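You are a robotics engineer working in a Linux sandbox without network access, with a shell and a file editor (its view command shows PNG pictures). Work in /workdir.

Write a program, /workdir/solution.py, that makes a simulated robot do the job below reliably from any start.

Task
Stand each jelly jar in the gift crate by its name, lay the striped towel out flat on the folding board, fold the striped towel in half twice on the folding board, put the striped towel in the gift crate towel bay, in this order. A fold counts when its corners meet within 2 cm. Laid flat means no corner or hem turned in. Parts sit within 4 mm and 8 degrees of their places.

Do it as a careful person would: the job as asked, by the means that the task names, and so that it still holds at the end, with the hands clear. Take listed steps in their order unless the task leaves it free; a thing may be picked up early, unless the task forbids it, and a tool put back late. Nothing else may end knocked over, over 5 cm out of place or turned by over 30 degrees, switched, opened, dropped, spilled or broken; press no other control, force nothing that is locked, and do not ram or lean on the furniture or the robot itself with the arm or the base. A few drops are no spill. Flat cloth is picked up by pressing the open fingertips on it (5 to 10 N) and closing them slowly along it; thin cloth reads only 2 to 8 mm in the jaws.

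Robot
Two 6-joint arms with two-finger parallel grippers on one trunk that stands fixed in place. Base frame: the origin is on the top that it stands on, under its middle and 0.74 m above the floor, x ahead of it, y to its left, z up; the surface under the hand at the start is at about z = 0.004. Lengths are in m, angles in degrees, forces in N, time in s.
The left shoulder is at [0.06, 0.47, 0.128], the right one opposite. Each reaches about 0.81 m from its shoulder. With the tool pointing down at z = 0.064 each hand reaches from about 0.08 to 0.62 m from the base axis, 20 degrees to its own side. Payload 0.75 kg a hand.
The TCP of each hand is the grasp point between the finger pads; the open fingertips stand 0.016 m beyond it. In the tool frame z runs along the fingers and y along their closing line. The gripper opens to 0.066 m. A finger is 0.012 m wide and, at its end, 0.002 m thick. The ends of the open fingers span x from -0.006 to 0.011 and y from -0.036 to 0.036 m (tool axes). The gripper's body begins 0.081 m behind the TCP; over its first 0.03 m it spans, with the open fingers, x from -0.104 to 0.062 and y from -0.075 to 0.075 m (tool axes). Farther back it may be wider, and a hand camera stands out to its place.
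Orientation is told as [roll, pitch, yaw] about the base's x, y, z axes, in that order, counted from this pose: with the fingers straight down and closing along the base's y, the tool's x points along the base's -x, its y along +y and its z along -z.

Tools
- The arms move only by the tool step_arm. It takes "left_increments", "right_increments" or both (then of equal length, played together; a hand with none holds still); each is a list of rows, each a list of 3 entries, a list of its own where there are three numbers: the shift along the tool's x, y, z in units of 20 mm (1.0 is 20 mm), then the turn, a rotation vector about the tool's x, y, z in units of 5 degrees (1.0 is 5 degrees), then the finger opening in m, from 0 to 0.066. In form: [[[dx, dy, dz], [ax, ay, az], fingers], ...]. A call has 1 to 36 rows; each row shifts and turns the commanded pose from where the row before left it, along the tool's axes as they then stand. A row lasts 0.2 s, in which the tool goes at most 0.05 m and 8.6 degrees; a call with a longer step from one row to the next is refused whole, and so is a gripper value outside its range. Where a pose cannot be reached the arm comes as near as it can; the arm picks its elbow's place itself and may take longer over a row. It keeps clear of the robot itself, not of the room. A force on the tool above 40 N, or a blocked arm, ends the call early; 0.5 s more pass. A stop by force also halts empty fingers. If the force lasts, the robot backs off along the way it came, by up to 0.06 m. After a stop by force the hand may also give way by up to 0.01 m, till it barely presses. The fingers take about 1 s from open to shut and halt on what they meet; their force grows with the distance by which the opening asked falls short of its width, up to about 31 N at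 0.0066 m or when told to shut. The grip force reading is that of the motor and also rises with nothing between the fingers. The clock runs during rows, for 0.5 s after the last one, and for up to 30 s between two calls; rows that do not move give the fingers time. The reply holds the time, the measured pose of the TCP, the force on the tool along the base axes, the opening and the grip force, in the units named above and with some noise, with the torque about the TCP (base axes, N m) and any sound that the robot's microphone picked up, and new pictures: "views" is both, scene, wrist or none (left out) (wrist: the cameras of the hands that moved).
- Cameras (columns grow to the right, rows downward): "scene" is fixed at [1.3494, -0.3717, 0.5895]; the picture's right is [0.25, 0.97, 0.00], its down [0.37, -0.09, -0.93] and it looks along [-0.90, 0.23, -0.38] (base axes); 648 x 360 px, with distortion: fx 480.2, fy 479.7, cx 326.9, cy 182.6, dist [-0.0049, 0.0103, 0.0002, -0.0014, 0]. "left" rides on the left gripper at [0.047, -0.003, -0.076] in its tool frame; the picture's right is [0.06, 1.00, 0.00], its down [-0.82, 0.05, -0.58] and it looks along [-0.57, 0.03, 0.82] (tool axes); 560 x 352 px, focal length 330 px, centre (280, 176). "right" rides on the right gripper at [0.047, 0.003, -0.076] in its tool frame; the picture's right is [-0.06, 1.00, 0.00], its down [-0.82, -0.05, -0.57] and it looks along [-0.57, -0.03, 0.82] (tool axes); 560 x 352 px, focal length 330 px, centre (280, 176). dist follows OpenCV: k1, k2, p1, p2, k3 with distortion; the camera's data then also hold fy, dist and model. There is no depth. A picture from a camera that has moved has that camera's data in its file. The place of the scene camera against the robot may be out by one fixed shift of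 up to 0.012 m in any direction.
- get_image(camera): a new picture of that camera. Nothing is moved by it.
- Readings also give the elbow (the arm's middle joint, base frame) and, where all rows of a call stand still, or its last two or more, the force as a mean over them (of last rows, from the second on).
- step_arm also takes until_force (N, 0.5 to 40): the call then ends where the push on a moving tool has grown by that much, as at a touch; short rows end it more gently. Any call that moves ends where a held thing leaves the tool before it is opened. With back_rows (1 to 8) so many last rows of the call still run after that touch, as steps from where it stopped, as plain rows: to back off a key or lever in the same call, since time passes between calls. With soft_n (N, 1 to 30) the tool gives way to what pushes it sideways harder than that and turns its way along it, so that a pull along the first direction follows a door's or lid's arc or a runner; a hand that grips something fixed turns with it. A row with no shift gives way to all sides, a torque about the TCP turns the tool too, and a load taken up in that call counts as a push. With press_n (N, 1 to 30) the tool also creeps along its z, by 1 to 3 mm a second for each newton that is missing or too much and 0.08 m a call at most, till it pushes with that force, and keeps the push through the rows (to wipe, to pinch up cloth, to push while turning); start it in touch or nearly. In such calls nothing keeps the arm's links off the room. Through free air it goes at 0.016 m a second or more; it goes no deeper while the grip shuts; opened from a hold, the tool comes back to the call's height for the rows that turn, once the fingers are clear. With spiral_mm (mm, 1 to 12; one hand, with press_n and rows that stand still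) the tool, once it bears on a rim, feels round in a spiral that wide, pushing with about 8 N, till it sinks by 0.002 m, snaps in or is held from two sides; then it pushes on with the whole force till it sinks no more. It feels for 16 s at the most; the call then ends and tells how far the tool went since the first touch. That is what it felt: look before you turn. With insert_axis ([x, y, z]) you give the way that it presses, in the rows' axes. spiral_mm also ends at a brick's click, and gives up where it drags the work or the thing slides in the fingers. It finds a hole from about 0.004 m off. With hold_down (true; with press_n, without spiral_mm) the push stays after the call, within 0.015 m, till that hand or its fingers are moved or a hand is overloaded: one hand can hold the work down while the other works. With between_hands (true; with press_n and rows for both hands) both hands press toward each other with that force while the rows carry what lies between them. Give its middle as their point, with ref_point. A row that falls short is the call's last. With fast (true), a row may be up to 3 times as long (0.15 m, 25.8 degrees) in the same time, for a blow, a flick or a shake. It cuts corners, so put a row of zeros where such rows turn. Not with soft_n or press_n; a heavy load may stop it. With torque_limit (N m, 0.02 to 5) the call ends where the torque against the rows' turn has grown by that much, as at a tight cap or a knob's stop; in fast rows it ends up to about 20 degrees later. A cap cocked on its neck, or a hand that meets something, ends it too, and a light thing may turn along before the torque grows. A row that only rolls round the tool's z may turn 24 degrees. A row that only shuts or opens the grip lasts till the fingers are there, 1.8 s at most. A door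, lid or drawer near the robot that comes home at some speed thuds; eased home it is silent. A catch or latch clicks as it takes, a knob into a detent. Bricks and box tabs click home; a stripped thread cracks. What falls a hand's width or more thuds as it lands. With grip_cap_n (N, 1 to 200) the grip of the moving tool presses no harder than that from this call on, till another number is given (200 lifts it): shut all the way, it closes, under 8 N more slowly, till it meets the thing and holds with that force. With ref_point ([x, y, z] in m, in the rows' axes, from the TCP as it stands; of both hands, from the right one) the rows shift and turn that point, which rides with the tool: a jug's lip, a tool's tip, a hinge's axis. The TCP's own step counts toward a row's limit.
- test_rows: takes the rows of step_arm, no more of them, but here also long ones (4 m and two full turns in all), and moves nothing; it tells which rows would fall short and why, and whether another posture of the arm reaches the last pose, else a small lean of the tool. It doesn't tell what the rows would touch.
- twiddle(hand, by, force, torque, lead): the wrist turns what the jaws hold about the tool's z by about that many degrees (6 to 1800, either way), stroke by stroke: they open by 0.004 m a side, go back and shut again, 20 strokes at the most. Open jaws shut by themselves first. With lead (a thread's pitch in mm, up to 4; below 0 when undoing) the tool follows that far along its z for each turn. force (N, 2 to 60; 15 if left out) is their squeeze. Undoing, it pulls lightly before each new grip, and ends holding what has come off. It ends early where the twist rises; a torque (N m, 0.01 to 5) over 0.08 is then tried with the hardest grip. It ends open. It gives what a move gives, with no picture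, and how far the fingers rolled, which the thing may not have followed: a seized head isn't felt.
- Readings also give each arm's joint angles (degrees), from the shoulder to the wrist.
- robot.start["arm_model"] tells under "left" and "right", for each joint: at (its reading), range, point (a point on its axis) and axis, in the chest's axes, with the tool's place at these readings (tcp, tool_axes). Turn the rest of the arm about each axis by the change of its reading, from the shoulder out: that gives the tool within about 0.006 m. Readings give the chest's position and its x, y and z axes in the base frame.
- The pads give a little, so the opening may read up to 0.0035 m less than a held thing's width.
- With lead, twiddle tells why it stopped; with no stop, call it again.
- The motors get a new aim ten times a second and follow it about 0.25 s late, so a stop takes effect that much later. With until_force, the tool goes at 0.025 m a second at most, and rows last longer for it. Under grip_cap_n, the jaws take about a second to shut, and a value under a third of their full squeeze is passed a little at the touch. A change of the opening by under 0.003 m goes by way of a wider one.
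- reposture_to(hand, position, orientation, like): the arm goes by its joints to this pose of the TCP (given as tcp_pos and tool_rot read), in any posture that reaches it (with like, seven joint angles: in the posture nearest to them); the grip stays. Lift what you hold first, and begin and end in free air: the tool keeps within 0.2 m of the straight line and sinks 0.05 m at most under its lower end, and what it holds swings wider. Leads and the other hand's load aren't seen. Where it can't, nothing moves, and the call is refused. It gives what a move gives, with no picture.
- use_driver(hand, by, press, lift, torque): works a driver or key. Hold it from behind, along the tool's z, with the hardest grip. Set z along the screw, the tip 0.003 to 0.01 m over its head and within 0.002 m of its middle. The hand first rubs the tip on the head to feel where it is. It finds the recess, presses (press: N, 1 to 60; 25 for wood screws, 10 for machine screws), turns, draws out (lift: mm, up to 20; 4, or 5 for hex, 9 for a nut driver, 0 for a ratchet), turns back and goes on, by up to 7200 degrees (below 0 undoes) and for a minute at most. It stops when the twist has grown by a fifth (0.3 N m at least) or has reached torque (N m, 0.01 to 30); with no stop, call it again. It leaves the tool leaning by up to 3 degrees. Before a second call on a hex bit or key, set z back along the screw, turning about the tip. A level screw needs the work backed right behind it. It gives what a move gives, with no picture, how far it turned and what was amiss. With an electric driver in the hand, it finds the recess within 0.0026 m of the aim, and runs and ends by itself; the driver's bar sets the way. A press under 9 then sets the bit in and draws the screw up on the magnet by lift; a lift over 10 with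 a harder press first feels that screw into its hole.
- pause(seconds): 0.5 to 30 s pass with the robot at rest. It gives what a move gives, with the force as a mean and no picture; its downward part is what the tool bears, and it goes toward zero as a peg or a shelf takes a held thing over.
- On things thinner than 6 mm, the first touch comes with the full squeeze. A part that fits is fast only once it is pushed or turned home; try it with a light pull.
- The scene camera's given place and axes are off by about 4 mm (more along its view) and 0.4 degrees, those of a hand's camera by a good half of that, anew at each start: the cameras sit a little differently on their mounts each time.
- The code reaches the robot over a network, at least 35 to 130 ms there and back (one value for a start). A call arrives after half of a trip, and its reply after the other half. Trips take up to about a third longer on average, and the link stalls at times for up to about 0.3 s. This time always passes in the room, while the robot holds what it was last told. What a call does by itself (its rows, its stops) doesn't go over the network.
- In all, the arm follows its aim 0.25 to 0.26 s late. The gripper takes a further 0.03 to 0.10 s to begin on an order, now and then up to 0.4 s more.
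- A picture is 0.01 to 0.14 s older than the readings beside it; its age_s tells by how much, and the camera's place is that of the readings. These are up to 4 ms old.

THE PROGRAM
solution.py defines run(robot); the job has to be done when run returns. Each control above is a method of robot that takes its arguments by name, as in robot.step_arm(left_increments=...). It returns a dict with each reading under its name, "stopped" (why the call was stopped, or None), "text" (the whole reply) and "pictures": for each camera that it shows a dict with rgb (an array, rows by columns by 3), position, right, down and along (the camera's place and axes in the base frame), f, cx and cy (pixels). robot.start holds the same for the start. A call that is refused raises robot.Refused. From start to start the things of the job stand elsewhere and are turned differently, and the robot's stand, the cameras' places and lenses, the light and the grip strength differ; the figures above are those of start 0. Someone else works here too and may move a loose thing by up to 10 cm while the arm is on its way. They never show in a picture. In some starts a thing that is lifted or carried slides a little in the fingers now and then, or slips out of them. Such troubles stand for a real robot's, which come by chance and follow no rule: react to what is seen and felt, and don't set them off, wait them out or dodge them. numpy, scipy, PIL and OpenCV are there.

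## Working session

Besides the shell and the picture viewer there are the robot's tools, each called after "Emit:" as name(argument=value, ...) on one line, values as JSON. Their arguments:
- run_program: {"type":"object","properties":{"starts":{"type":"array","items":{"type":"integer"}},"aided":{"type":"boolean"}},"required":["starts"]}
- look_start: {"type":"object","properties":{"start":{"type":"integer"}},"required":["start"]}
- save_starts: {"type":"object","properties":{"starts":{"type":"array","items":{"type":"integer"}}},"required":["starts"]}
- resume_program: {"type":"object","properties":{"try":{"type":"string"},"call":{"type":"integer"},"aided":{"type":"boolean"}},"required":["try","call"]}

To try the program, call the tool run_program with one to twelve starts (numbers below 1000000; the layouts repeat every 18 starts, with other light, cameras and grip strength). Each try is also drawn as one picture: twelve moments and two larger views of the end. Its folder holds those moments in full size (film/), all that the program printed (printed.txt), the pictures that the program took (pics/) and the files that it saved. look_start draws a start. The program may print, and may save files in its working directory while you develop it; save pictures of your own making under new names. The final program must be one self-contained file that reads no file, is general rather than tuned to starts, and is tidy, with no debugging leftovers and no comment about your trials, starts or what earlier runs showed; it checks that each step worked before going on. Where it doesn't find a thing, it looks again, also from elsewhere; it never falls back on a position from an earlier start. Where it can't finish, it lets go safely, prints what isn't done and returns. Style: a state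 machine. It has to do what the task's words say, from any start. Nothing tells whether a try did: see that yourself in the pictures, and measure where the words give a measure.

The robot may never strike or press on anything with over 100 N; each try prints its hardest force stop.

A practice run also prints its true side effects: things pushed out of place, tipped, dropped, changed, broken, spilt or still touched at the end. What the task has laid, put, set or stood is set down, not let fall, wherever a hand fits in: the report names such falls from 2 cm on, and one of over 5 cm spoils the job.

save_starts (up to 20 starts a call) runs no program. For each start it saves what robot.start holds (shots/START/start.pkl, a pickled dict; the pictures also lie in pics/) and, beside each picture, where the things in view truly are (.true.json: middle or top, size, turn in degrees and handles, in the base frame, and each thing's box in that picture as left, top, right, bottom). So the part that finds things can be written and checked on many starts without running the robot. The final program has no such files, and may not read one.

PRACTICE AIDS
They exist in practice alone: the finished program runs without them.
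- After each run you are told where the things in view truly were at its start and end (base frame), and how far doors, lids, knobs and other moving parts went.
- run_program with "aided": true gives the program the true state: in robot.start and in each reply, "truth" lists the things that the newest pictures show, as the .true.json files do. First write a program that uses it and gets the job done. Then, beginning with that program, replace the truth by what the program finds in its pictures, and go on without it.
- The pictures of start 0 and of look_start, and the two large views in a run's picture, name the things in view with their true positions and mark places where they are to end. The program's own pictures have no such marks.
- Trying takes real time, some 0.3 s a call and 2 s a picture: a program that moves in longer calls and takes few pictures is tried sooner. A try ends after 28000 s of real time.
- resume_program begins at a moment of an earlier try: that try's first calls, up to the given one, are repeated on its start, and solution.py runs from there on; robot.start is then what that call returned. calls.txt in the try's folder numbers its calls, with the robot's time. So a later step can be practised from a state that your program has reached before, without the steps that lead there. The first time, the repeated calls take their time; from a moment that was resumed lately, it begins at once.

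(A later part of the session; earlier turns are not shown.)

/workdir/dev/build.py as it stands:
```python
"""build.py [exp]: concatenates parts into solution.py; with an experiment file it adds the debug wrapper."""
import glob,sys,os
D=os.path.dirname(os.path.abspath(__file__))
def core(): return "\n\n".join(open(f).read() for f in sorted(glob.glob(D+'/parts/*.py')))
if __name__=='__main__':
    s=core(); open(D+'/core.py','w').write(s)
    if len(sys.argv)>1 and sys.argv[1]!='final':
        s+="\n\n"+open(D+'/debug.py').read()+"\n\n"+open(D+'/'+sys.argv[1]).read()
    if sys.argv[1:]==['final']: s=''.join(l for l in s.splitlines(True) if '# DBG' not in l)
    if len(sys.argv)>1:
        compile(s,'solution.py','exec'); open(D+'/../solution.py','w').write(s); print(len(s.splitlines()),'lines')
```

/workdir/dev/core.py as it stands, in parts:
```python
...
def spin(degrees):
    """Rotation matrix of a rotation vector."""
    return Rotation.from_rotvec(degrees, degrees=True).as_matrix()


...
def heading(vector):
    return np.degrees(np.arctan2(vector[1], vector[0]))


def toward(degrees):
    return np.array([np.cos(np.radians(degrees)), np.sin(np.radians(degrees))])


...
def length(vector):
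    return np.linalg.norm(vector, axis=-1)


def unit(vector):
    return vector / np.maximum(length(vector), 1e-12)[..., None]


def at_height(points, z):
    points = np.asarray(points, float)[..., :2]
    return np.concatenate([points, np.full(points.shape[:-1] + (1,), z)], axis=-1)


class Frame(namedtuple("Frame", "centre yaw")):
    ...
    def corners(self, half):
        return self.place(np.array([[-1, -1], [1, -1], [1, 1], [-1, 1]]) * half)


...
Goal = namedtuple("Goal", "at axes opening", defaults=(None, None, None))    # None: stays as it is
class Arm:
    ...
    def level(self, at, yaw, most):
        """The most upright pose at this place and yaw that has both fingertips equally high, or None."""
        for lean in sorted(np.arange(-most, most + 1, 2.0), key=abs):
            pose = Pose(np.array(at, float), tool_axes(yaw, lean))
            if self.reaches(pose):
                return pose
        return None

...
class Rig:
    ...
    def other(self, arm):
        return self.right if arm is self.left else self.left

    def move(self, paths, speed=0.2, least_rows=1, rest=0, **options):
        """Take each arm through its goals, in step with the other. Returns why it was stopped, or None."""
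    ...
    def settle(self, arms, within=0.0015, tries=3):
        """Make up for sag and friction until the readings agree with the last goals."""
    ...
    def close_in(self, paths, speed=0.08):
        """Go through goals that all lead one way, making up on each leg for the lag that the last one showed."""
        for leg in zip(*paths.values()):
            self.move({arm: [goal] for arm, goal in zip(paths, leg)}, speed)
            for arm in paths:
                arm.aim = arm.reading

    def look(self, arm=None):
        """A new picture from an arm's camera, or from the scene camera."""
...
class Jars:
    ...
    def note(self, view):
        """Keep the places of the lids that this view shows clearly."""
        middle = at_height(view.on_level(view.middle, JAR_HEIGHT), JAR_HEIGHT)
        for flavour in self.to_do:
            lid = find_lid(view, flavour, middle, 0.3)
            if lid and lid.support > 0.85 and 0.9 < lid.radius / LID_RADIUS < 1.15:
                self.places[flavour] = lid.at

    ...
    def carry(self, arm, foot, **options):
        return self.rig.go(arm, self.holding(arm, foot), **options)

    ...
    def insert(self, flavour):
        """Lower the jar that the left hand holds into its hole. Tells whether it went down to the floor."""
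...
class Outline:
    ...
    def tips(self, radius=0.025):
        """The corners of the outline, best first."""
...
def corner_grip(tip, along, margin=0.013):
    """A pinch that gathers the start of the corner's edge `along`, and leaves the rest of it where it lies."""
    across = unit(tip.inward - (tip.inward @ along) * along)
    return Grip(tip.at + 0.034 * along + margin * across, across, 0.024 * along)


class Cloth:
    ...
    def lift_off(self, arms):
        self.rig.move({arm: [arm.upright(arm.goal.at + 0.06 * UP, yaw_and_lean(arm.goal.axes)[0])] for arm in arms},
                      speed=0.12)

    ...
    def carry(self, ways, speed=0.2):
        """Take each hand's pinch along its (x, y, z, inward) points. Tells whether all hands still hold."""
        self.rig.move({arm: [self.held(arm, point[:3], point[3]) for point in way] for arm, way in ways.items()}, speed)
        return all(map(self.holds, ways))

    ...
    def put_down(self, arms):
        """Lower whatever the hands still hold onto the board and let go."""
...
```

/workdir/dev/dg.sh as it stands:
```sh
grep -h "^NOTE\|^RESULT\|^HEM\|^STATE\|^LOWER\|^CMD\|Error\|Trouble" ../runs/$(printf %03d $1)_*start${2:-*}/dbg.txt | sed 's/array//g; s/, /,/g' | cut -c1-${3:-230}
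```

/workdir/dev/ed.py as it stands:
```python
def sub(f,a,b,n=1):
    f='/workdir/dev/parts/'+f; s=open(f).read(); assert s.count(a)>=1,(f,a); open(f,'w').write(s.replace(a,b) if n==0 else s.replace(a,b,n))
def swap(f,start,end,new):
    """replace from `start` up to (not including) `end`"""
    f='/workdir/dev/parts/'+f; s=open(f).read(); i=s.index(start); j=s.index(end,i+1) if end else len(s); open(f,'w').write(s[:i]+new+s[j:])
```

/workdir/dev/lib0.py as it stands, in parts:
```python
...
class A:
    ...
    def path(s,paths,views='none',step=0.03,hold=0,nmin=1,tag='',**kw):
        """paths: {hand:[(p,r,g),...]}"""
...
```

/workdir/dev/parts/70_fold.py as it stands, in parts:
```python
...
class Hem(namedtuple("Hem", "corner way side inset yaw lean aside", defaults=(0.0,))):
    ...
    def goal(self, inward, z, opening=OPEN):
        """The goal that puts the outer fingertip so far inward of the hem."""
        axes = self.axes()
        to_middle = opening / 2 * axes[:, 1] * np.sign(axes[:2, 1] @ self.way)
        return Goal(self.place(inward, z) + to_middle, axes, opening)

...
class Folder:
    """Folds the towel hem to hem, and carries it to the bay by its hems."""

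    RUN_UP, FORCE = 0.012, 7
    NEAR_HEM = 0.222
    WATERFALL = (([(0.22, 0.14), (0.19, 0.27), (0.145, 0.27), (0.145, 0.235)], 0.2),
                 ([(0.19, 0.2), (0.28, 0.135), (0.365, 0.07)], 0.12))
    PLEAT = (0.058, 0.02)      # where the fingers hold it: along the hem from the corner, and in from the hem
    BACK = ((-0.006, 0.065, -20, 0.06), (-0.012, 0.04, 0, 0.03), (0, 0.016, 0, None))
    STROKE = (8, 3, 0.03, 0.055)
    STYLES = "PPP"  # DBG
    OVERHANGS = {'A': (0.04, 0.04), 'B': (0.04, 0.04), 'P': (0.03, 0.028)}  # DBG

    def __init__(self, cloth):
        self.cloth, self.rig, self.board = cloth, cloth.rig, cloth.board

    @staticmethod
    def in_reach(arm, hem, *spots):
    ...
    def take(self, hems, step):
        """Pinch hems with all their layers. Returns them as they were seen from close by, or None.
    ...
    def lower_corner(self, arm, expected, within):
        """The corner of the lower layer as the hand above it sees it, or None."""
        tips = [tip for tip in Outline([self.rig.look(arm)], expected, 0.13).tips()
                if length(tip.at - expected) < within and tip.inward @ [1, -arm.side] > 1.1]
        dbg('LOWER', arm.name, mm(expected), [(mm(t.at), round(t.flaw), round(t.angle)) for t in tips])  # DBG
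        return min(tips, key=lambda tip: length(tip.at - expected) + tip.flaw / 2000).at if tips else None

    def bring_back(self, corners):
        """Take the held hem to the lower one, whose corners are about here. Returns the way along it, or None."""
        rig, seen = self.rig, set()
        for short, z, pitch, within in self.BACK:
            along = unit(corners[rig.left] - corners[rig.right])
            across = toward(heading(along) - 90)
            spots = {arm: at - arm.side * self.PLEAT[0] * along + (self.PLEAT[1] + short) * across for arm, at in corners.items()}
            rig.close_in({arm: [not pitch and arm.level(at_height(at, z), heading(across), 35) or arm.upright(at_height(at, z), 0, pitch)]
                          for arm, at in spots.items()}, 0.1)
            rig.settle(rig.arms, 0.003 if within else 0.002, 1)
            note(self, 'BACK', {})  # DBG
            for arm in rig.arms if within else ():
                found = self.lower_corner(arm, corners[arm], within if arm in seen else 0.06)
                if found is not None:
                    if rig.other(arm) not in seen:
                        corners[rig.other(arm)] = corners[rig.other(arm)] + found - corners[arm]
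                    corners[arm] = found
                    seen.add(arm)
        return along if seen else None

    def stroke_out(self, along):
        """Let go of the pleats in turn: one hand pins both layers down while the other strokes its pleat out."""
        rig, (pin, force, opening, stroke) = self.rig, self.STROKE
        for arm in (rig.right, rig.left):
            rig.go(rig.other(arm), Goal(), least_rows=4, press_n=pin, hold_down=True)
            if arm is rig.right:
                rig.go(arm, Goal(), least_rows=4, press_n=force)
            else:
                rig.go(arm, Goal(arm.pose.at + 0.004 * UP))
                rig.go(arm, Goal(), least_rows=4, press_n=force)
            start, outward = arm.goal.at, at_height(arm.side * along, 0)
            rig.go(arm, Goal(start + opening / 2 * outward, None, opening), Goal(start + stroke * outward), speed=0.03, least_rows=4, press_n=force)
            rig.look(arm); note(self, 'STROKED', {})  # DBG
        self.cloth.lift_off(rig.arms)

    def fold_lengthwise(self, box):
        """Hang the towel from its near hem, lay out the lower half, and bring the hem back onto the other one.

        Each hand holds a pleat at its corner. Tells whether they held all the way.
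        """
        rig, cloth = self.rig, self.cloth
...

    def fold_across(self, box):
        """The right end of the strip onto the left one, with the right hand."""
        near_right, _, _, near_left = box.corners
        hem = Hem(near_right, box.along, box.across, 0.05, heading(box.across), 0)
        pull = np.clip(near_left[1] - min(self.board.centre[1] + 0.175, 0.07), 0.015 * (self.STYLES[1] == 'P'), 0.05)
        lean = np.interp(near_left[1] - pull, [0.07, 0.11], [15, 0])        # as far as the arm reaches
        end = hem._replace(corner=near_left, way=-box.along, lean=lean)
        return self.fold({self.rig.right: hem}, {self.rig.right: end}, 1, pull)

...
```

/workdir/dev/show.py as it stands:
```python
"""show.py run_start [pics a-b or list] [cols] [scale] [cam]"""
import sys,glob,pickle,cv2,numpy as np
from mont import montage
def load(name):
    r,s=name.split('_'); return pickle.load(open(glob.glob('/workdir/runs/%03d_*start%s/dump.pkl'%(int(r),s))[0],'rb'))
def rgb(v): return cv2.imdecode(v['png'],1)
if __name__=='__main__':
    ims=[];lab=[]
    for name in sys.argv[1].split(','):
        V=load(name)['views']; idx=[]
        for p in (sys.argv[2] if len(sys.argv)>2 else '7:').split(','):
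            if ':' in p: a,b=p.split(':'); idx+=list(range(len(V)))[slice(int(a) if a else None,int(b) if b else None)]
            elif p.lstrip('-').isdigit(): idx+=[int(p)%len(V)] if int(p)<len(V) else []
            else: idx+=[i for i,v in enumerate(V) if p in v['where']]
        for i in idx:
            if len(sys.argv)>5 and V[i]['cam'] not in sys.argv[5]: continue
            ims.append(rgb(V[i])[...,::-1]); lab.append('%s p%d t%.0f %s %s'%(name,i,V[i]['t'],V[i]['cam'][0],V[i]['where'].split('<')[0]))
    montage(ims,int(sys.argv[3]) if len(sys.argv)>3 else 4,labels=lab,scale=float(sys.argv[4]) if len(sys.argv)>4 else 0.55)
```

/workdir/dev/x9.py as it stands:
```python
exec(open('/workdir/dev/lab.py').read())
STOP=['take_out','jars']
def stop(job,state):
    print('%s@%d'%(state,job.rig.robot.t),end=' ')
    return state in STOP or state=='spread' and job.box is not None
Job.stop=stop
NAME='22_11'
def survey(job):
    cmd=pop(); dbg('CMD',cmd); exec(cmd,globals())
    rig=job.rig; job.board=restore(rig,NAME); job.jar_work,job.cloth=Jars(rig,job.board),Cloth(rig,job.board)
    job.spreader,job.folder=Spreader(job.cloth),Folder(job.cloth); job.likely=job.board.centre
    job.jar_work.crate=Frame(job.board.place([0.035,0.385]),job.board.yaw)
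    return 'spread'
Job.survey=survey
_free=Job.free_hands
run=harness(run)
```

View /workdir/tmp/m.png

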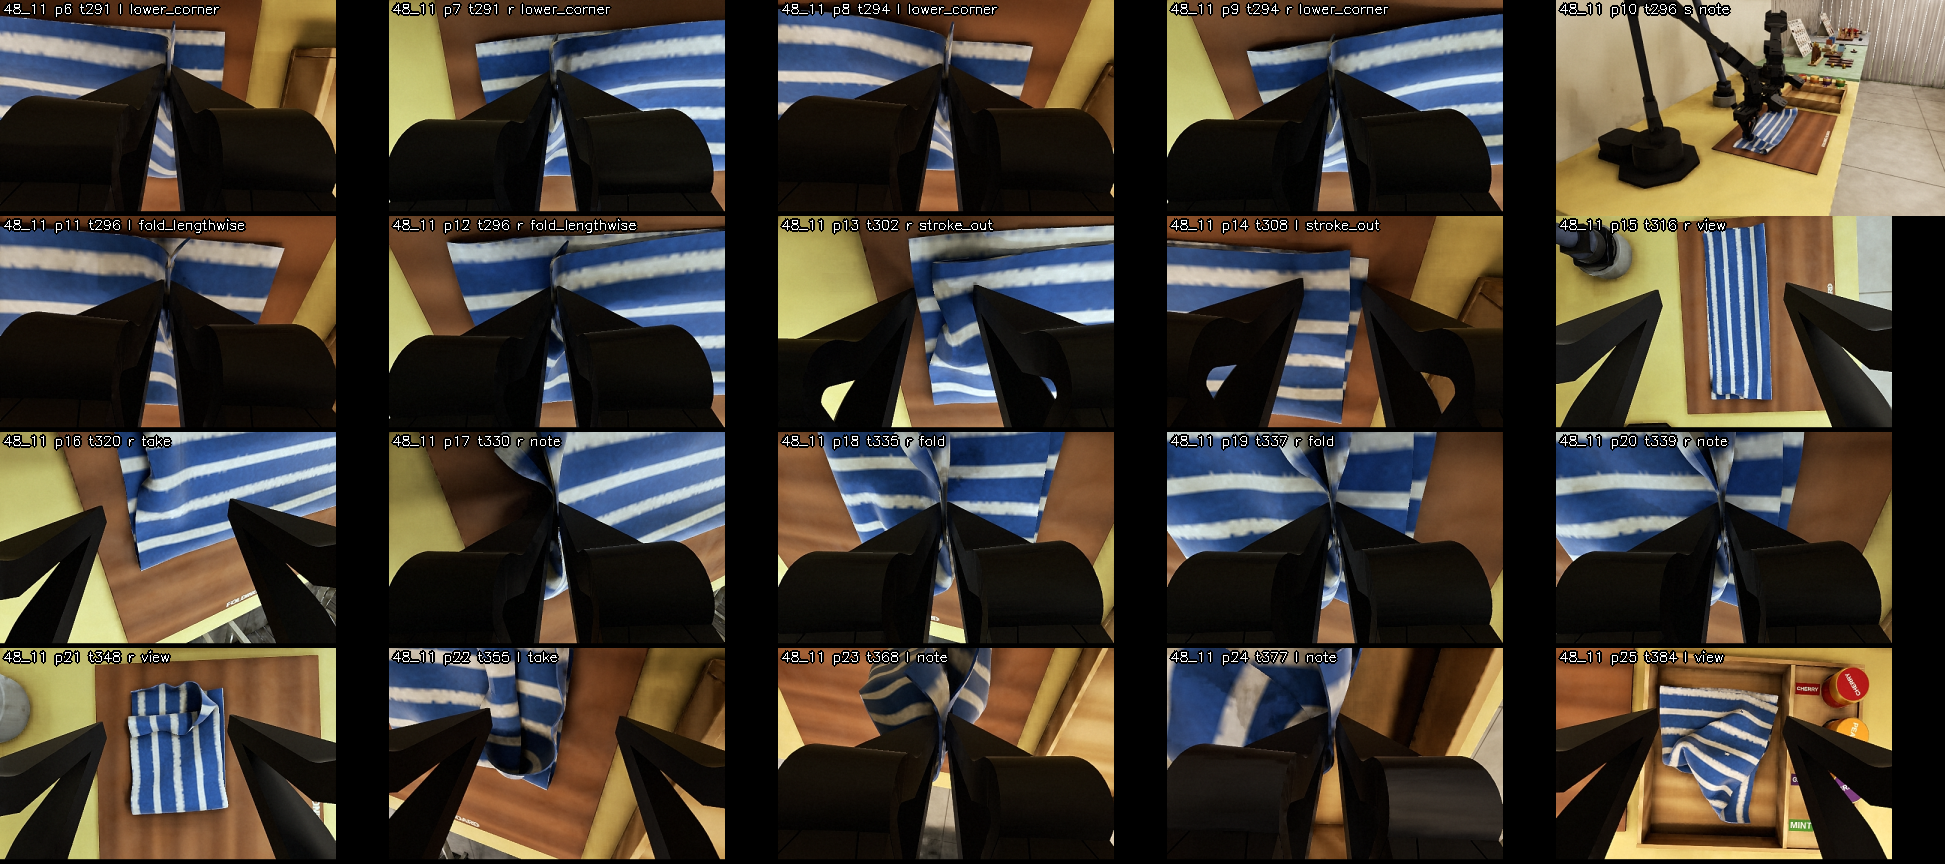

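```bash
cd /workdir/dev; cat > /tmp/e4.py <<'EOF'
import sys; sys.path.insert(0,'/workdir/dev')
from ed import *
swap('70_fold.py','    PLEAT =','    STROKE =','''    PLEAT = (0.051, 0.016)      # where the fingers hold it: along the hem from the corner, and in from the hem
    BACK = ((0, 0.002, 0.065, -20, 0.06), (0, -0.004, 0.036, 0, 0.03), (0, -0.004, 0.028, 0, None), (0.02, 0, 0.013, 0, None), (0, 0, 0.012, 0, None))
''')
sub('70_fold.py','for short, z, pitch, within in self.BACK','for inward, short, z, pitch, within in self.BACK')
sub('70_fold.py','arm.side * self.PLEAT[0] * along + (self.PLEAT[1] + short)','arm.side * (self.PLEAT[0] + inward) * along + (self.PLEAT[1] + short)')
sub('70_fold.py',"note(self, 'BACK', {})","note(self, 'BACK', {}, not within)")
sub('70_fold.py',"STROKE = (8, 3, 0.03, 0.055)","STROKE = (8, 3, 0.03, 0.05)")
EOF
python /tmp/e4.py; echo "STOP+=['stow']" > queue.txt; python build.py x9.py; grep -h "^NOTE SHUT right\|^NOTE PULLED right" ../runs/03[0-9]*/dbg.txt ../runs/04[0-2]*/dbg.txt| cut -c1-200 | head -30; grep -h "shut at" ../runs/03*/printed.txt ../runs/04*/printed.txt | head -20; grep -h "^SHUT" ../runs/03*/dbg.txt | head -12
```

```text
1946 lines
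NOTE SHUT right t277 outer d 33.9 z 3.0 w 9.5 F [-6.5 -5.2  9.9] at [389, -287, 4] corner [428, -322] aside 0.0 C [[163,38,5],[383,31,5],[401,-308,5],[186,-313,5]]
NOTE PULLED right t279 outer d 25.5 z 8.6 w 9.9 F [-10.2  -3.8   0.2] at [397, -281, 10] corner [428, -322] aside 0.0 C [[160,36,5],[388,18,21],[410,-301,10],[196,-315,5]]
NOTE SHUT right t278 outer d 24.6 z 3.8 w 9.5 F [ 7.2  2.7 11.5] at [398, -284, 4] corner [428, -322] aside 0.0 C [[179,39,5],[399,29,5],[412,-311,7],[197,-314,5]]
NOTE PULLED right t280 outer d 37.2 z 7.7 w 9.5 F [-0.6 -1.3 -5.2] at [385, -289, 8] corner [428, -322] aside 0.0 C [[178,38,5],[395,36,13],[400,-316,11],[195,-313,5]]
NOTE SHUT right t320 outer d 25.4 z 4.6 w 15.6 F [-1.8 -7.2  7.4] at [235, -279, 5] corner [179, -310] aside 0.0 C [[175,25,5],[232,30,14],[220,-310,22],[199,-299,5]]
NOTE PULLED right t322 outer d 11.4 z 21.2 w 15.6 F [ 4.5  6.3 -1.3] at [231, -293, 22] corner [179, -310] aside 0.0 C [[175,13,5],[233,17,13],[216,-324,41],[197,-305,8]]
NOTE SHUT right t276 outer d 20.4 z 3.6 w 12.2 F [8.7 4.  9.9] at [400, -276, 4] corner [428, -314] aside 0.0 C [[185,39,5],[398,30,5],[430,-299,7],[204,-315,5]]
NOTE SHUT right t280 outer d 27.9 z 3.9 w 2.4 F [ 5.9  3.4 10.8] at [397, -276, 4] corner [428, -314] aside 0.0 C [[187,42,5],[411,33,5],[423,-296,5],[200,-311,5]]
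pushed to -3 3 shut at 25 25 w [2.0, 0.0] aside [np.float64(20.0), np.float64(0.0)]
pushed to 0 11 shut at 47 38 w [0.0, 9.2] aside [np.float64(16.0), np.float64(0.0)]
pushed to -7 -7 shut at 23 23 w [0.0, 5.4] aside [np.float64(16.0), np.float64(0.0)]
pushed to -4 5 shut at 39 28 w [0.0, 2.0] aside [np.float64(12.0), np.float64(0.0)]
SHUT d 38.3 z 11.5 [0.3 4.4 7.9] 0.0031
SHUT d 29.9 z 12.4 [1.1 0.8 4.9] 0.0034
SHUT d 29.3 z 8.7 [-1.9  0.1  7.4] 0.0037
SHUT d 46.4 z 10.0 [-2.   1.4  6.4] 0.0044
SHUT left d 35.7 z 5.5 [-10.8  19.8   9.1] 0.0105
SHUT right d 33.5 z 2.9 [-7.8 -5.7  9.3] 0.0085
SHUT right d 35.5 z 6.9 [-0.3  2.4  5.8] 0.0031
SHUT left d 39.5 z 8.8 [ 2.7 -3.6  8.7] 0.0061
```

Emit:
resume_program(try="022_start11", call=196, aided=true)

```text
start 11: the program ran to its end; ended at 358 s after 84 calls; force stops 0; side effects: none; picture: runs/049_start11/film.png
truly, at the start (base frame, m): cherry jelly jar middle [0.015, 0.235, 0.032], turned 152.0 degrees; peach jelly jar middle [0.153, 0.11, 0.032], turned -51.0 degrees; grape jelly jar middle [0.081, 0.314, 0.032], turned 58.0 degrees; mint jelly jar middle [0.139, 0.228, 0.032], turned 98.0 degrees; striped towel middle [0.398, -0.468, 0.018], its own corners [[0.317, -0.56, 0.001], [0.326, -0.5, 0.001], [0.388, -0.358, 0.004], [0.419, -0.487, 0.025]], 28% lying open; folding board top [0.31, -0.145, 0.004], turned 90.0 degrees; gift crate towel bay top [0.345, 0.192, 0.006], turned 90.0 degrees; gift crate middle [0.345, 0.24, 0.021], turned 90.0 degrees
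truly, at the end (base frame, m): cherry jelly jar middle [0.254, 0.353, 0.038], turned -146.0 degrees; peach jelly jar middle [0.315, 0.355, 0.038], turned -14.0 degrees; grape jelly jar middle [0.377, 0.355, 0.038], turned 111.0 degrees; mint jelly jar middle [0.439, 0.353, 0.038], turned 130.0 degrees; striped towel middle [0.278, -0.057, 0.012], its own corners [[0.218, 0.017, 0.006], [0.225, 0.032, 0.008], [0.222, -0.004, 0.036], [0.233, -0.01, 0.028]], 25% lying open; folding board top [0.31, -0.145, 0.004], turned 90.0 degrees; gift crate middle [0.345, 0.24, 0.021], turned 90.0 degrees
survey@261 spread@261 fold_lengthwise@262 check_strip@312 fold_across@319 check_pack@347 stow@351
```

```bash
cd /workdir/dev; ./dg.sh 49; python show.py 49_11 '6:' 5 0.6 lr
```

```text
STATE survey 261.3
CMD STOP+=['stow']
STATE spread 261.3
STATE fold_lengthwise 262.8
NOTE PINCHED t280 [[187,-16,7],[186,-260,23]] [0.0024,0.0024] C [[168,2,5],[417,40,5],[424,-317,5],[174,-266,6]] 0.041
NOTE FALL t283 [[143,-17,231],[144,-254,233]] [0.0024,0.0024] C [[124,-3,218],[148,28,32],[148,-294,41],[133,-263,216]] 0.248
NOTE FALL t288 [[365,-20,68],[365,-255,68]] [0.0024,0.0024] C [[347,-6,54],[213,30,8],[237,-325,5],[354,-261,53]] 0.085
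NOTE BACK t292 [[239,-18,63],[240,-255,64]] [0.0024,0.0024] C [[217,-3,58],[213,29,8],[235,-325,5],[224,-261,54]] 0.087
LOWER left [222,32] [([215,24],52,96)]
LOWER right [215,-314] [([230,-325],75,48),([216,-266],104,180)]
NOTE BACK t294 [[232,-26,35],[240,-275,35]] [0.0024,0.0024] C [[213,-12,22],[213,27,8],[235,-325,5],[229,-280,18]] 0.053
LOWER left [215,24] [([215,23],37,96)]
LOWER right [230,-325] [([231,-327],29,94)]
NOTE BACK t295 [[231,-27,32],[240,-275,28]] [0.0024,0.0024] C [[212,-13,20],[213,27,8],[235,-325,5],[230,-280,10]] 0.05
NOTE BACK t297 [[235,-47,14],[245,-256,12]] [0.0024,0.0024] C [[215,-31,6],[212,25,8],[235,-325,5],[234,-273,7]] 0.041
NOTE BACK t299 [[232,-26,8],[245,-275,13]] [0.0024,0.0024] C [[212,-9,6],[214,37,8],[231,-318,5],[238,-293,9]] 0.04
NOTE DOWN t299 [[232,-26,8],[245,-275,13]] [0.0024,0.0024] C [[212,-9,6],[214,37,8],[231,-318,5],[238,-293,9]] 0.04
NOTE STROKED t305 [[236,-36,6],[251,-315,6]] [0.0024,0.0306] C [[215,-19,6],[218,28,8],[233,-328,5],[248,-313,6]] 0.034
NOTE STROKED t311 [[232,5,6],[251,-317,6]] [0.0296,0.0306] C [[214,15,6],[218,31,5],[234,-329,5],[248,-314,6]] 0.033
STATE check_strip 312.6
RESULT [0.127 0.354] 0-1 [-5,-15,-2] 3-2 [15,13,2] 0-3 [-30,326,-1] 1-2 [-10,354,3] spread 354 open 0.49 top 39 c0 [0.213,0.018,0.006] ('| size',([0.1307,0.3543]),'gaps',([0.006,0.035,0.015,0.012]),'dent 0.023',Frame(centre=([ 0.2
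STATE fold_across 319.4
HEM right [ 0.2249 -0.3288] 0.0005000000000000286 None
NOTE TOUCH right t327 outer d -10.0 z 4.0 w 66.0 F [-7.3 -5.2 15.3] at [272,-306,18] corner [225,-328] aside 0.0 C [[213,18,6],[218,33,8],[228,-321,5],[243,-308,7]]
NOTE SHUT right t331 outer d 41.2 z 8.7 w 3.4 F [0.8 2.9 9.6] at [278,-283,9] corner [225,-328] aside 0.0 C [[211,14,6],[217,29,8],[251,-304,23],[258,-291,16]]
NOTE PULLED right t333 outer d 23.0 z 22.6 w 3.1 F [ 7.1  5.9 -2.7] at [277,-301,23] corner [225,-328] aside 0.0 C [[211,-2,6],[217,13,8],[250,-320,37],[258,-310,31]]
HEM right [ 0.2064 -0.    ] -0.004499999999999976 None
NOTE ARC150 right t338 outer d 58.3 z 63.1 w 3.1 F [ -5.1 -15.6  -3. ] at [260,-52,64] corner [206,4] aside 0.0 C [[211,-4,6],[217,11,8],[226,-57,81],[238,-55,76]]
HEM right [0.2062 0.0045] -0.0014999999999999731 None
NOTE ARC180 right t340 outer d 36.8 z 16.6 w 3.7 F [ -4.6 -13.4   9.1] at [258,-30,17] corner [206,6] aside 0.0 C [[211,-4,6],[217,11,8],[227,-35,43],[237,-32,31]]
NOTE DOWN right t342 outer d 24.9 z 16.6 w 3.1 F [1.3 2.3 2.7] at [258,-17,17] corner [206,6] aside 0.0 C [[218,16,6],[225,32,8],[228,-28,42],[236,-21,29]]
STATE check_pack 347.4
RESULT [0.127 0.177] 0-1 [-7,-15,-2] 3-2 [11,-6,-8] 0-3 [-15,27,-22] 1-2 [3,36,-28] spread 47 open 0.25 top 50 c0 [0.218,0.017,0.006] ('| size',([0.1483,0.1795]),'gaps',([0.005,0.019,0.014,0.032]),'dent 0.022',Frame(centre=([ 0.27
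STATE stow 351.0
Traceback (most recent call last):
  File "/workdir/dev/show.py", line 18, in <module>
    montage(ims,int(sys.argv[3]) if len(sys.argv)>3 else 4,labels=lab,scale=float(sys.argv[4]) if len(sys.argv)>4 else 0.55)
    ~~~~~~~^^^^^^^^^^^^^^^^^^^^^^^^^^^^^^^^^^^^^^^^^^^^^^^^^^^^^^^^^^^^^^^^^^^^^^^^^^^^^^^^^^^^^^^^^^^^^^^^^^^^^^^^^^^^^^^^^
  File "/workdir/dev/mont.py", line 3, in montage
    h=max(i.shape[0] for i in ims); w=max(i.shape[1] for i in ims)
ValueError: max() iterable argument is empty
```

View /workdir/tmp/m.png

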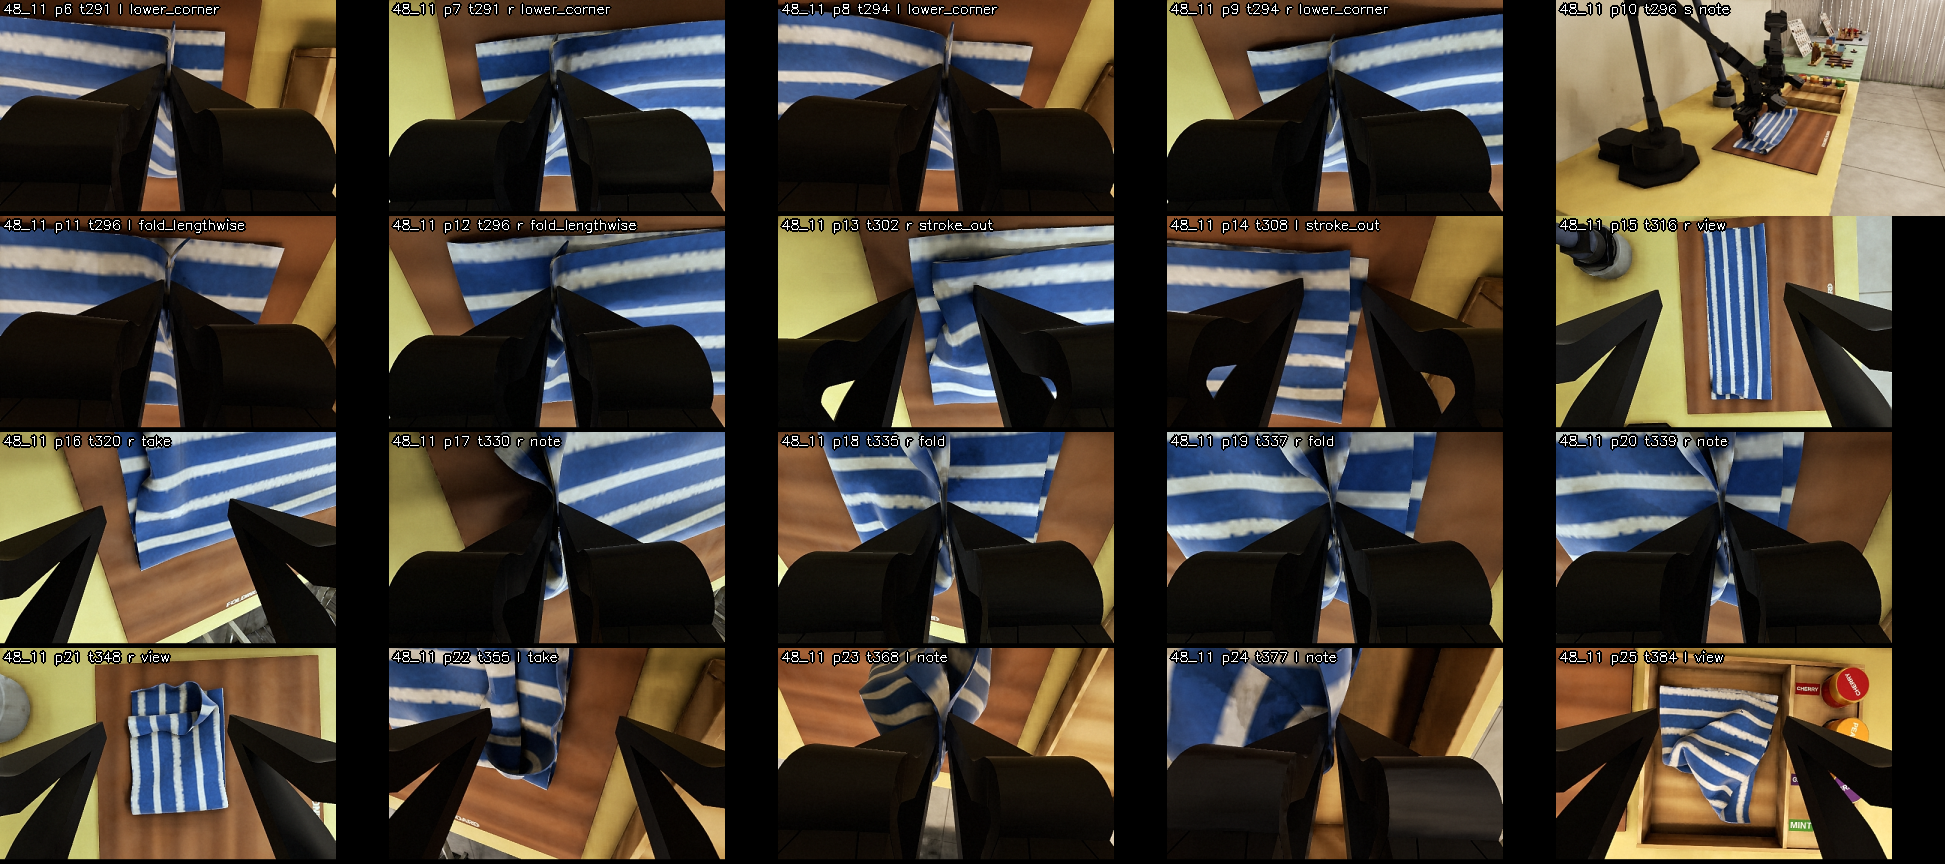

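```bash
cd /workdir/dev; python show.py 49_11 '4:' 5 0.6
```

```text
(no output)
```

View /workdir/tmp/m.png

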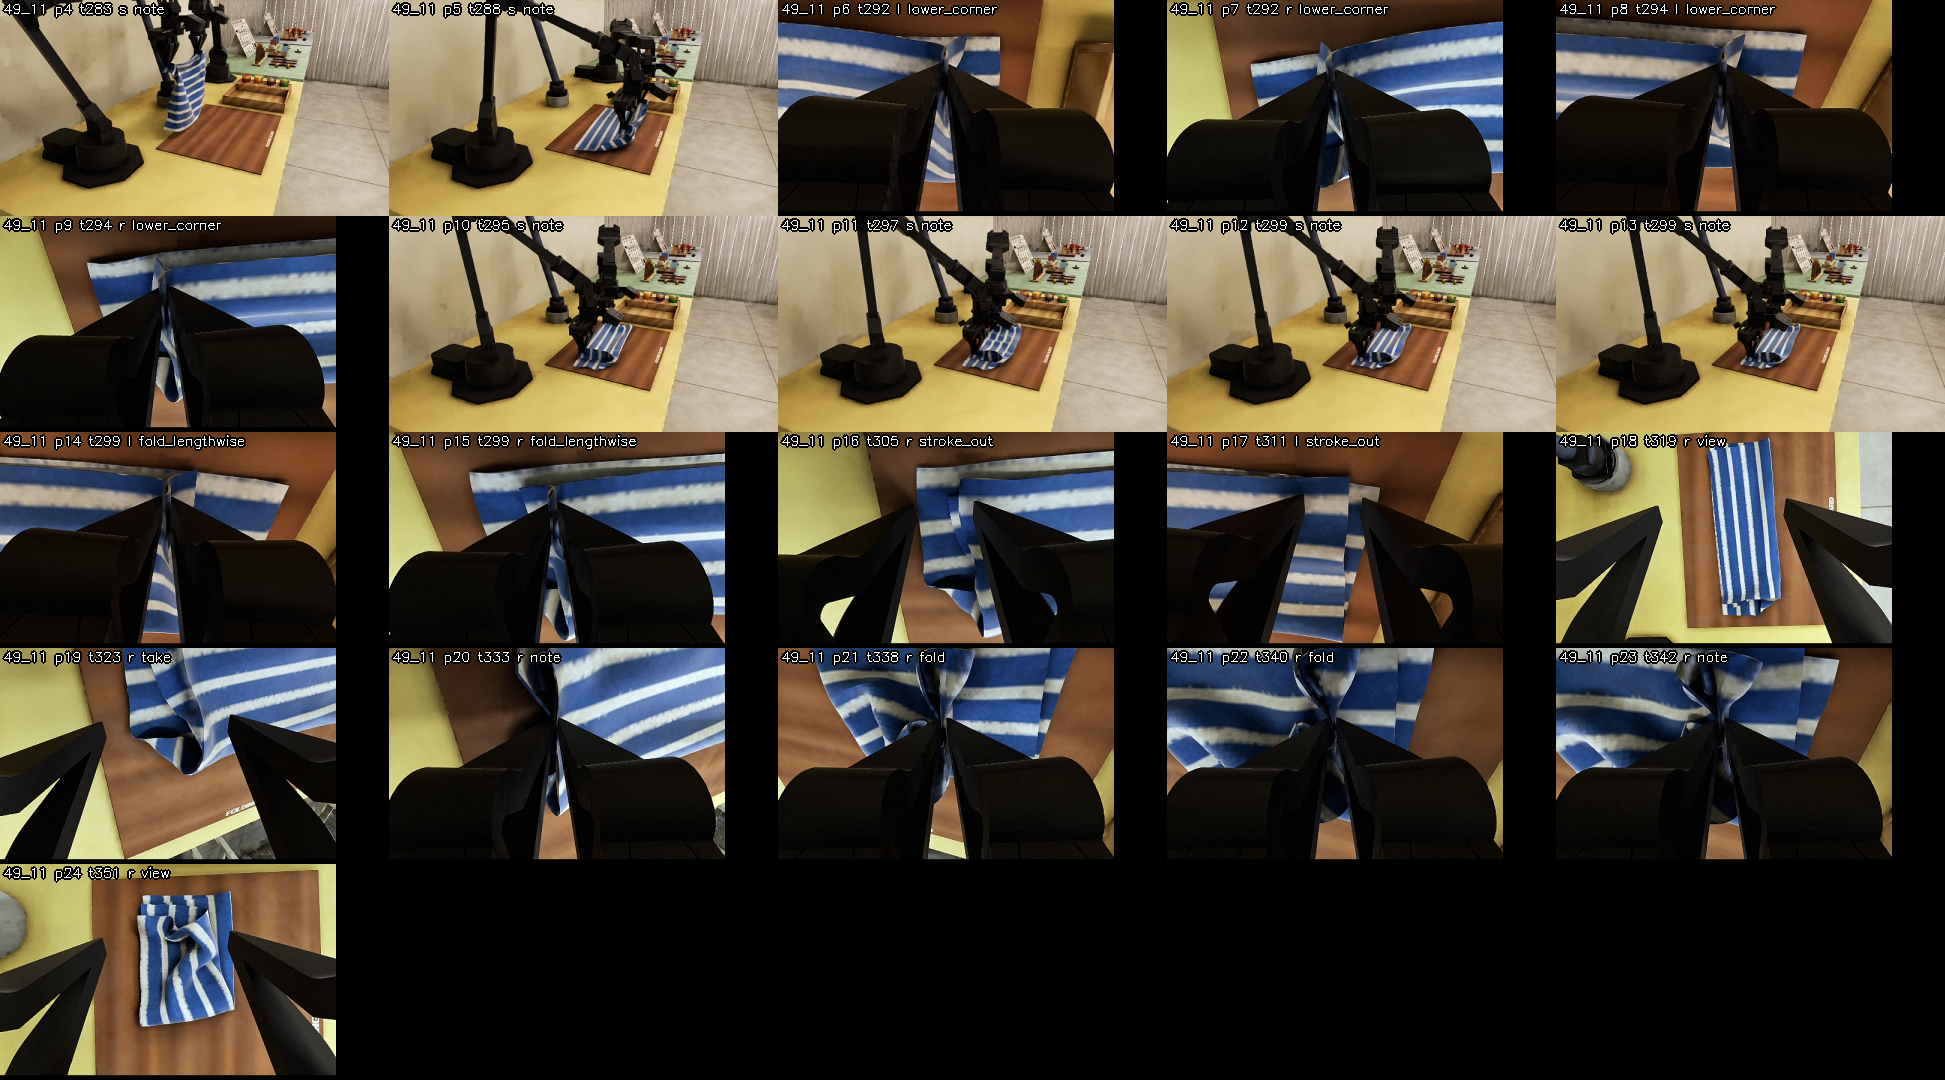

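```bash
cd /workdir/dev; cp parts/70_fold.py 70_along.py; cat > /tmp/e5.py <<'EOF'
import sys; sys.path.insert(0,'/workdir/dev')
from ed import *
swap('70_fold.py','    NEAR_HEM','    STYLES','''    NEAR_HEM = 0.215
    WATERFALL = (([(0.22, 0.14), (0.19, 0.28), (0.145, 0.28), (0.145, 0.25)], 0.2),
                 ([(0.2, 0.215), (0.28, 0.15), (0.375, 0.08)], 0.12))
    MARGIN = 0.013
    BACK = ((0.04, 0.06, 0, 0.06), (0.026, 0.036, 0, 0.03), (0.013, 0.028, 0, None), (0.031, 0.012, 0, None))
    STROKE = (3, 0.034)
''')
swap('70_fold.py','    def bring_back','    def fold_across','''    def bring_back(self, corners):
        """Take the held hem to the lower one, whose corners are about here. Returns the way across it, or None."""
        rig, seen = self.rig, set()
        for short, z, lean, within in self.BACK:
            along = unit(corners[rig.left] - corners[rig.right])
            across = toward(heading(along) - 90)
            spots = {arm: at_height(at - arm.side * self.MARGIN * along + short * across, z) for arm, at in corners.items()}
            poses = {arm: arm.level(at, heading(-arm.side * along), 35) for arm, at in spots.items()}
            rig.close_in({arm: [Goal(at, spin(at_height(lean * along, 0)) @ axes)] for arm, (at, axes) in poses.items()}, 0.1)
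            rig.settle(rig.arms, 0.003 if within else 0.002, 1)
            note(self, 'BACK', {}, not within)  # DBG
            for arm in rig.arms if within else ():
                found = self.lower_corner(arm, corners[arm], within if arm in seen else 0.06)
                if found is not None:
                    if rig.other(arm) not in seen:
                        corners[rig.other(arm)] = corners[rig.other(arm)] + found - corners[arm]
                    corners[arm] = found
                    seen.add(arm)
        return across if seen else None

    def stroke_out(self, across):
        """Open the pleats: the inner fingers pin both layers down while the outer ones stroke the hem out."""
        rig, (force, opening) = self.rig, self.STROKE
        options = dict(press_n=force) if force else {}
        if force:
            rig.move({arm: [Goal()] for arm in rig.arms}, least_rows=4, **options)
        rig.move({arm: [Goal(arm.goal.at - at_height(opening / 2 * across, 0), None, opening)] for arm in rig.arms},
                 least_rows=7, rest=2, **options)
        rig.look(rig.left); rig.look(rig.right); note(self, 'STROKED', {})  # DBG
        self.cloth.lift_off(rig.arms)

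    def fold_lengthwise(self, box):
        """Hang the towel from its near hem, lay out the lower half, and bring the hem back onto the other one.

        Each hand holds a pleat at its corner. Tells whether they held all the way.
        """
        rig, cloth = self.rig, self.cloth
        left, right = rig.arms
        grip = lambda tip: corner_grip(tip, box.across, self.MARGIN)
        if not cloth.take({left: (box.tips[3], grip), right: (box.tips[0], grip)}):
            return False
        note(self, 'PINCHED', {}, True)  # DBG
        span = length(left.goal.at[:2] - right.goal.at[:2])
        ys = {arm: self.board.centre[1] + 0.012 + arm.side * span / 2 for arm in rig.arms}
        for path, speed in self.WATERFALL:
            if not cloth.carry({arm: [(x, y, z, -90 * arm.side) for x, z in path] for arm, y in ys.items()}, speed):
                cloth.put_down(rig.arms)
                return False
            rig.settle(rig.arms, 0.004, 1)
            note(self, 'FALL', {}, True)  # DBG
        cloth.carry({arm: [(0.32, y, 0.1, -90 * arm.side)] for arm, y in ys.items()}, 0.12)
        across = self.bring_back({arm: np.array([self.NEAR_HEM, y + arm.side * self.MARGIN]) for arm, y in ys.items()})
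        rig.look(left); rig.look(right)  # DBG
        if across is None or not all(map(cloth.holds, rig.arms)):
            cloth.put_down(rig.arms)
            return False
        self.stroke_out(across)
        return True

''')
EOF
python /tmp/e5.py; echo "STOP+=['stow']" > queue.txt; python build.py x9.py
```

```text
1942 lines
```

Emit:
resume_program(try="022_start11", call=196, aided=true)

```text
start 11: the program ran to its end; ended at 311 s after 46 calls; force stops 0; side effects: none; picture: runs/050_start11/film.png
truly, at the start (base frame, m): cherry jelly jar middle [0.015, 0.235, 0.032], turned 152.0 degrees; peach jelly jar middle [0.153, 0.11, 0.032], turned -51.0 degrees; grape jelly jar middle [0.081, 0.314, 0.032], turned 58.0 degrees; mint jelly jar middle [0.139, 0.228, 0.032], turned 98.0 degrees; striped towel middle [0.398, -0.468, 0.018], its own corners [[0.317, -0.56, 0.001], [0.326, -0.5, 0.001], [0.388, -0.358, 0.004], [0.419, -0.487, 0.025]], 28% lying open; folding board top [0.31, -0.145, 0.004], turned 90.0 degrees; gift crate towel bay top [0.345, 0.192, 0.006], turned 90.0 degrees; gift crate middle [0.345, 0.24, 0.021], turned 90.0 degrees
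truly, at the end (base frame, m): cherry jelly jar middle [0.254, 0.353, 0.038], turned -146.0 degrees; peach jelly jar middle [0.315, 0.355, 0.038], turned -14.0 degrees; grape jelly jar middle [0.377, 0.355, 0.038], turned 111.0 degrees; mint jelly jar middle [0.439, 0.353, 0.038], turned 130.0 degrees; striped towel middle [0.276, -0.143, 0.009], its own corners [[0.225, 0.035, 0.005], [0.233, 0.03, 0.005], [0.234, -0.326, 0.005], [0.238, -0.309, 0.007]], 44% lying open; folding board top [0.31, -0.145, 0.004], turned 90.0 degrees; gift crate middle [0.345, 0.24, 0.021], turned 90.0 degrees
survey@261 spread@261 fold_lengthwise@262 spread@303
```

```bash
cd /workdir/dev; ./dg.sh 50; python show.py 50_11 '4:' 5 0.6
```

```text
STATE survey 261.3
CMD STOP+=['stow']
STATE spread 261.3
STATE fold_lengthwise 262.8
NOTE PINCHED t282 [[223,30,11],[229,-303,24]] [0.0017,0.0024] C [[209,42,5],[423,30,5],[427,-322,9],[232,-314,7]] 0.039
NOTE FALL t286 [[148,24,250],[145,-295,249]] [0.0017,0.0024] C [[136,36,239],[126,22,41],[143,-332,55],[149,-308,232]] 0.265
NOTE FALL t290 [[376,20,83],[375,-295,80]] [0.0017,0.0024] C [[364,33,72],[227,28,7],[235,-325,5],[376,-303,65]] 0.098
NOTE BACK t293 [[258,23,60],[255,-297,59]] [0.0017,0.0024] C [[246,35,50],[226,28,7],[231,-325,5],[260,-307,43]] 0.075
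LOWER left [215,35] []
LOWER right [215,-309] []
NOTE BACK t295 [[242,21,41],[241,-296,36]] [0.0017,0.0024] C [[229,33,33],[226,28,7],[231,-325,5],[246,-307,20]] 0.056
LOWER left [215,35] []
LOWER right [215,-309] []
NOTE BACK t297 [[229,22,29],[226,-298,26]] [0.0017,0.0024] C [[218,34,18],[226,28,7],[231,-326,5],[230,-309,10]] 0.044
NOTE BACK t299 [[244,23,10],[245,-296,12]] [0.0017,0.0024] C [[230,36,10],[235,31,5],[234,-326,5],[237,-307,8]] 0.03
STATE spread 303.6
```

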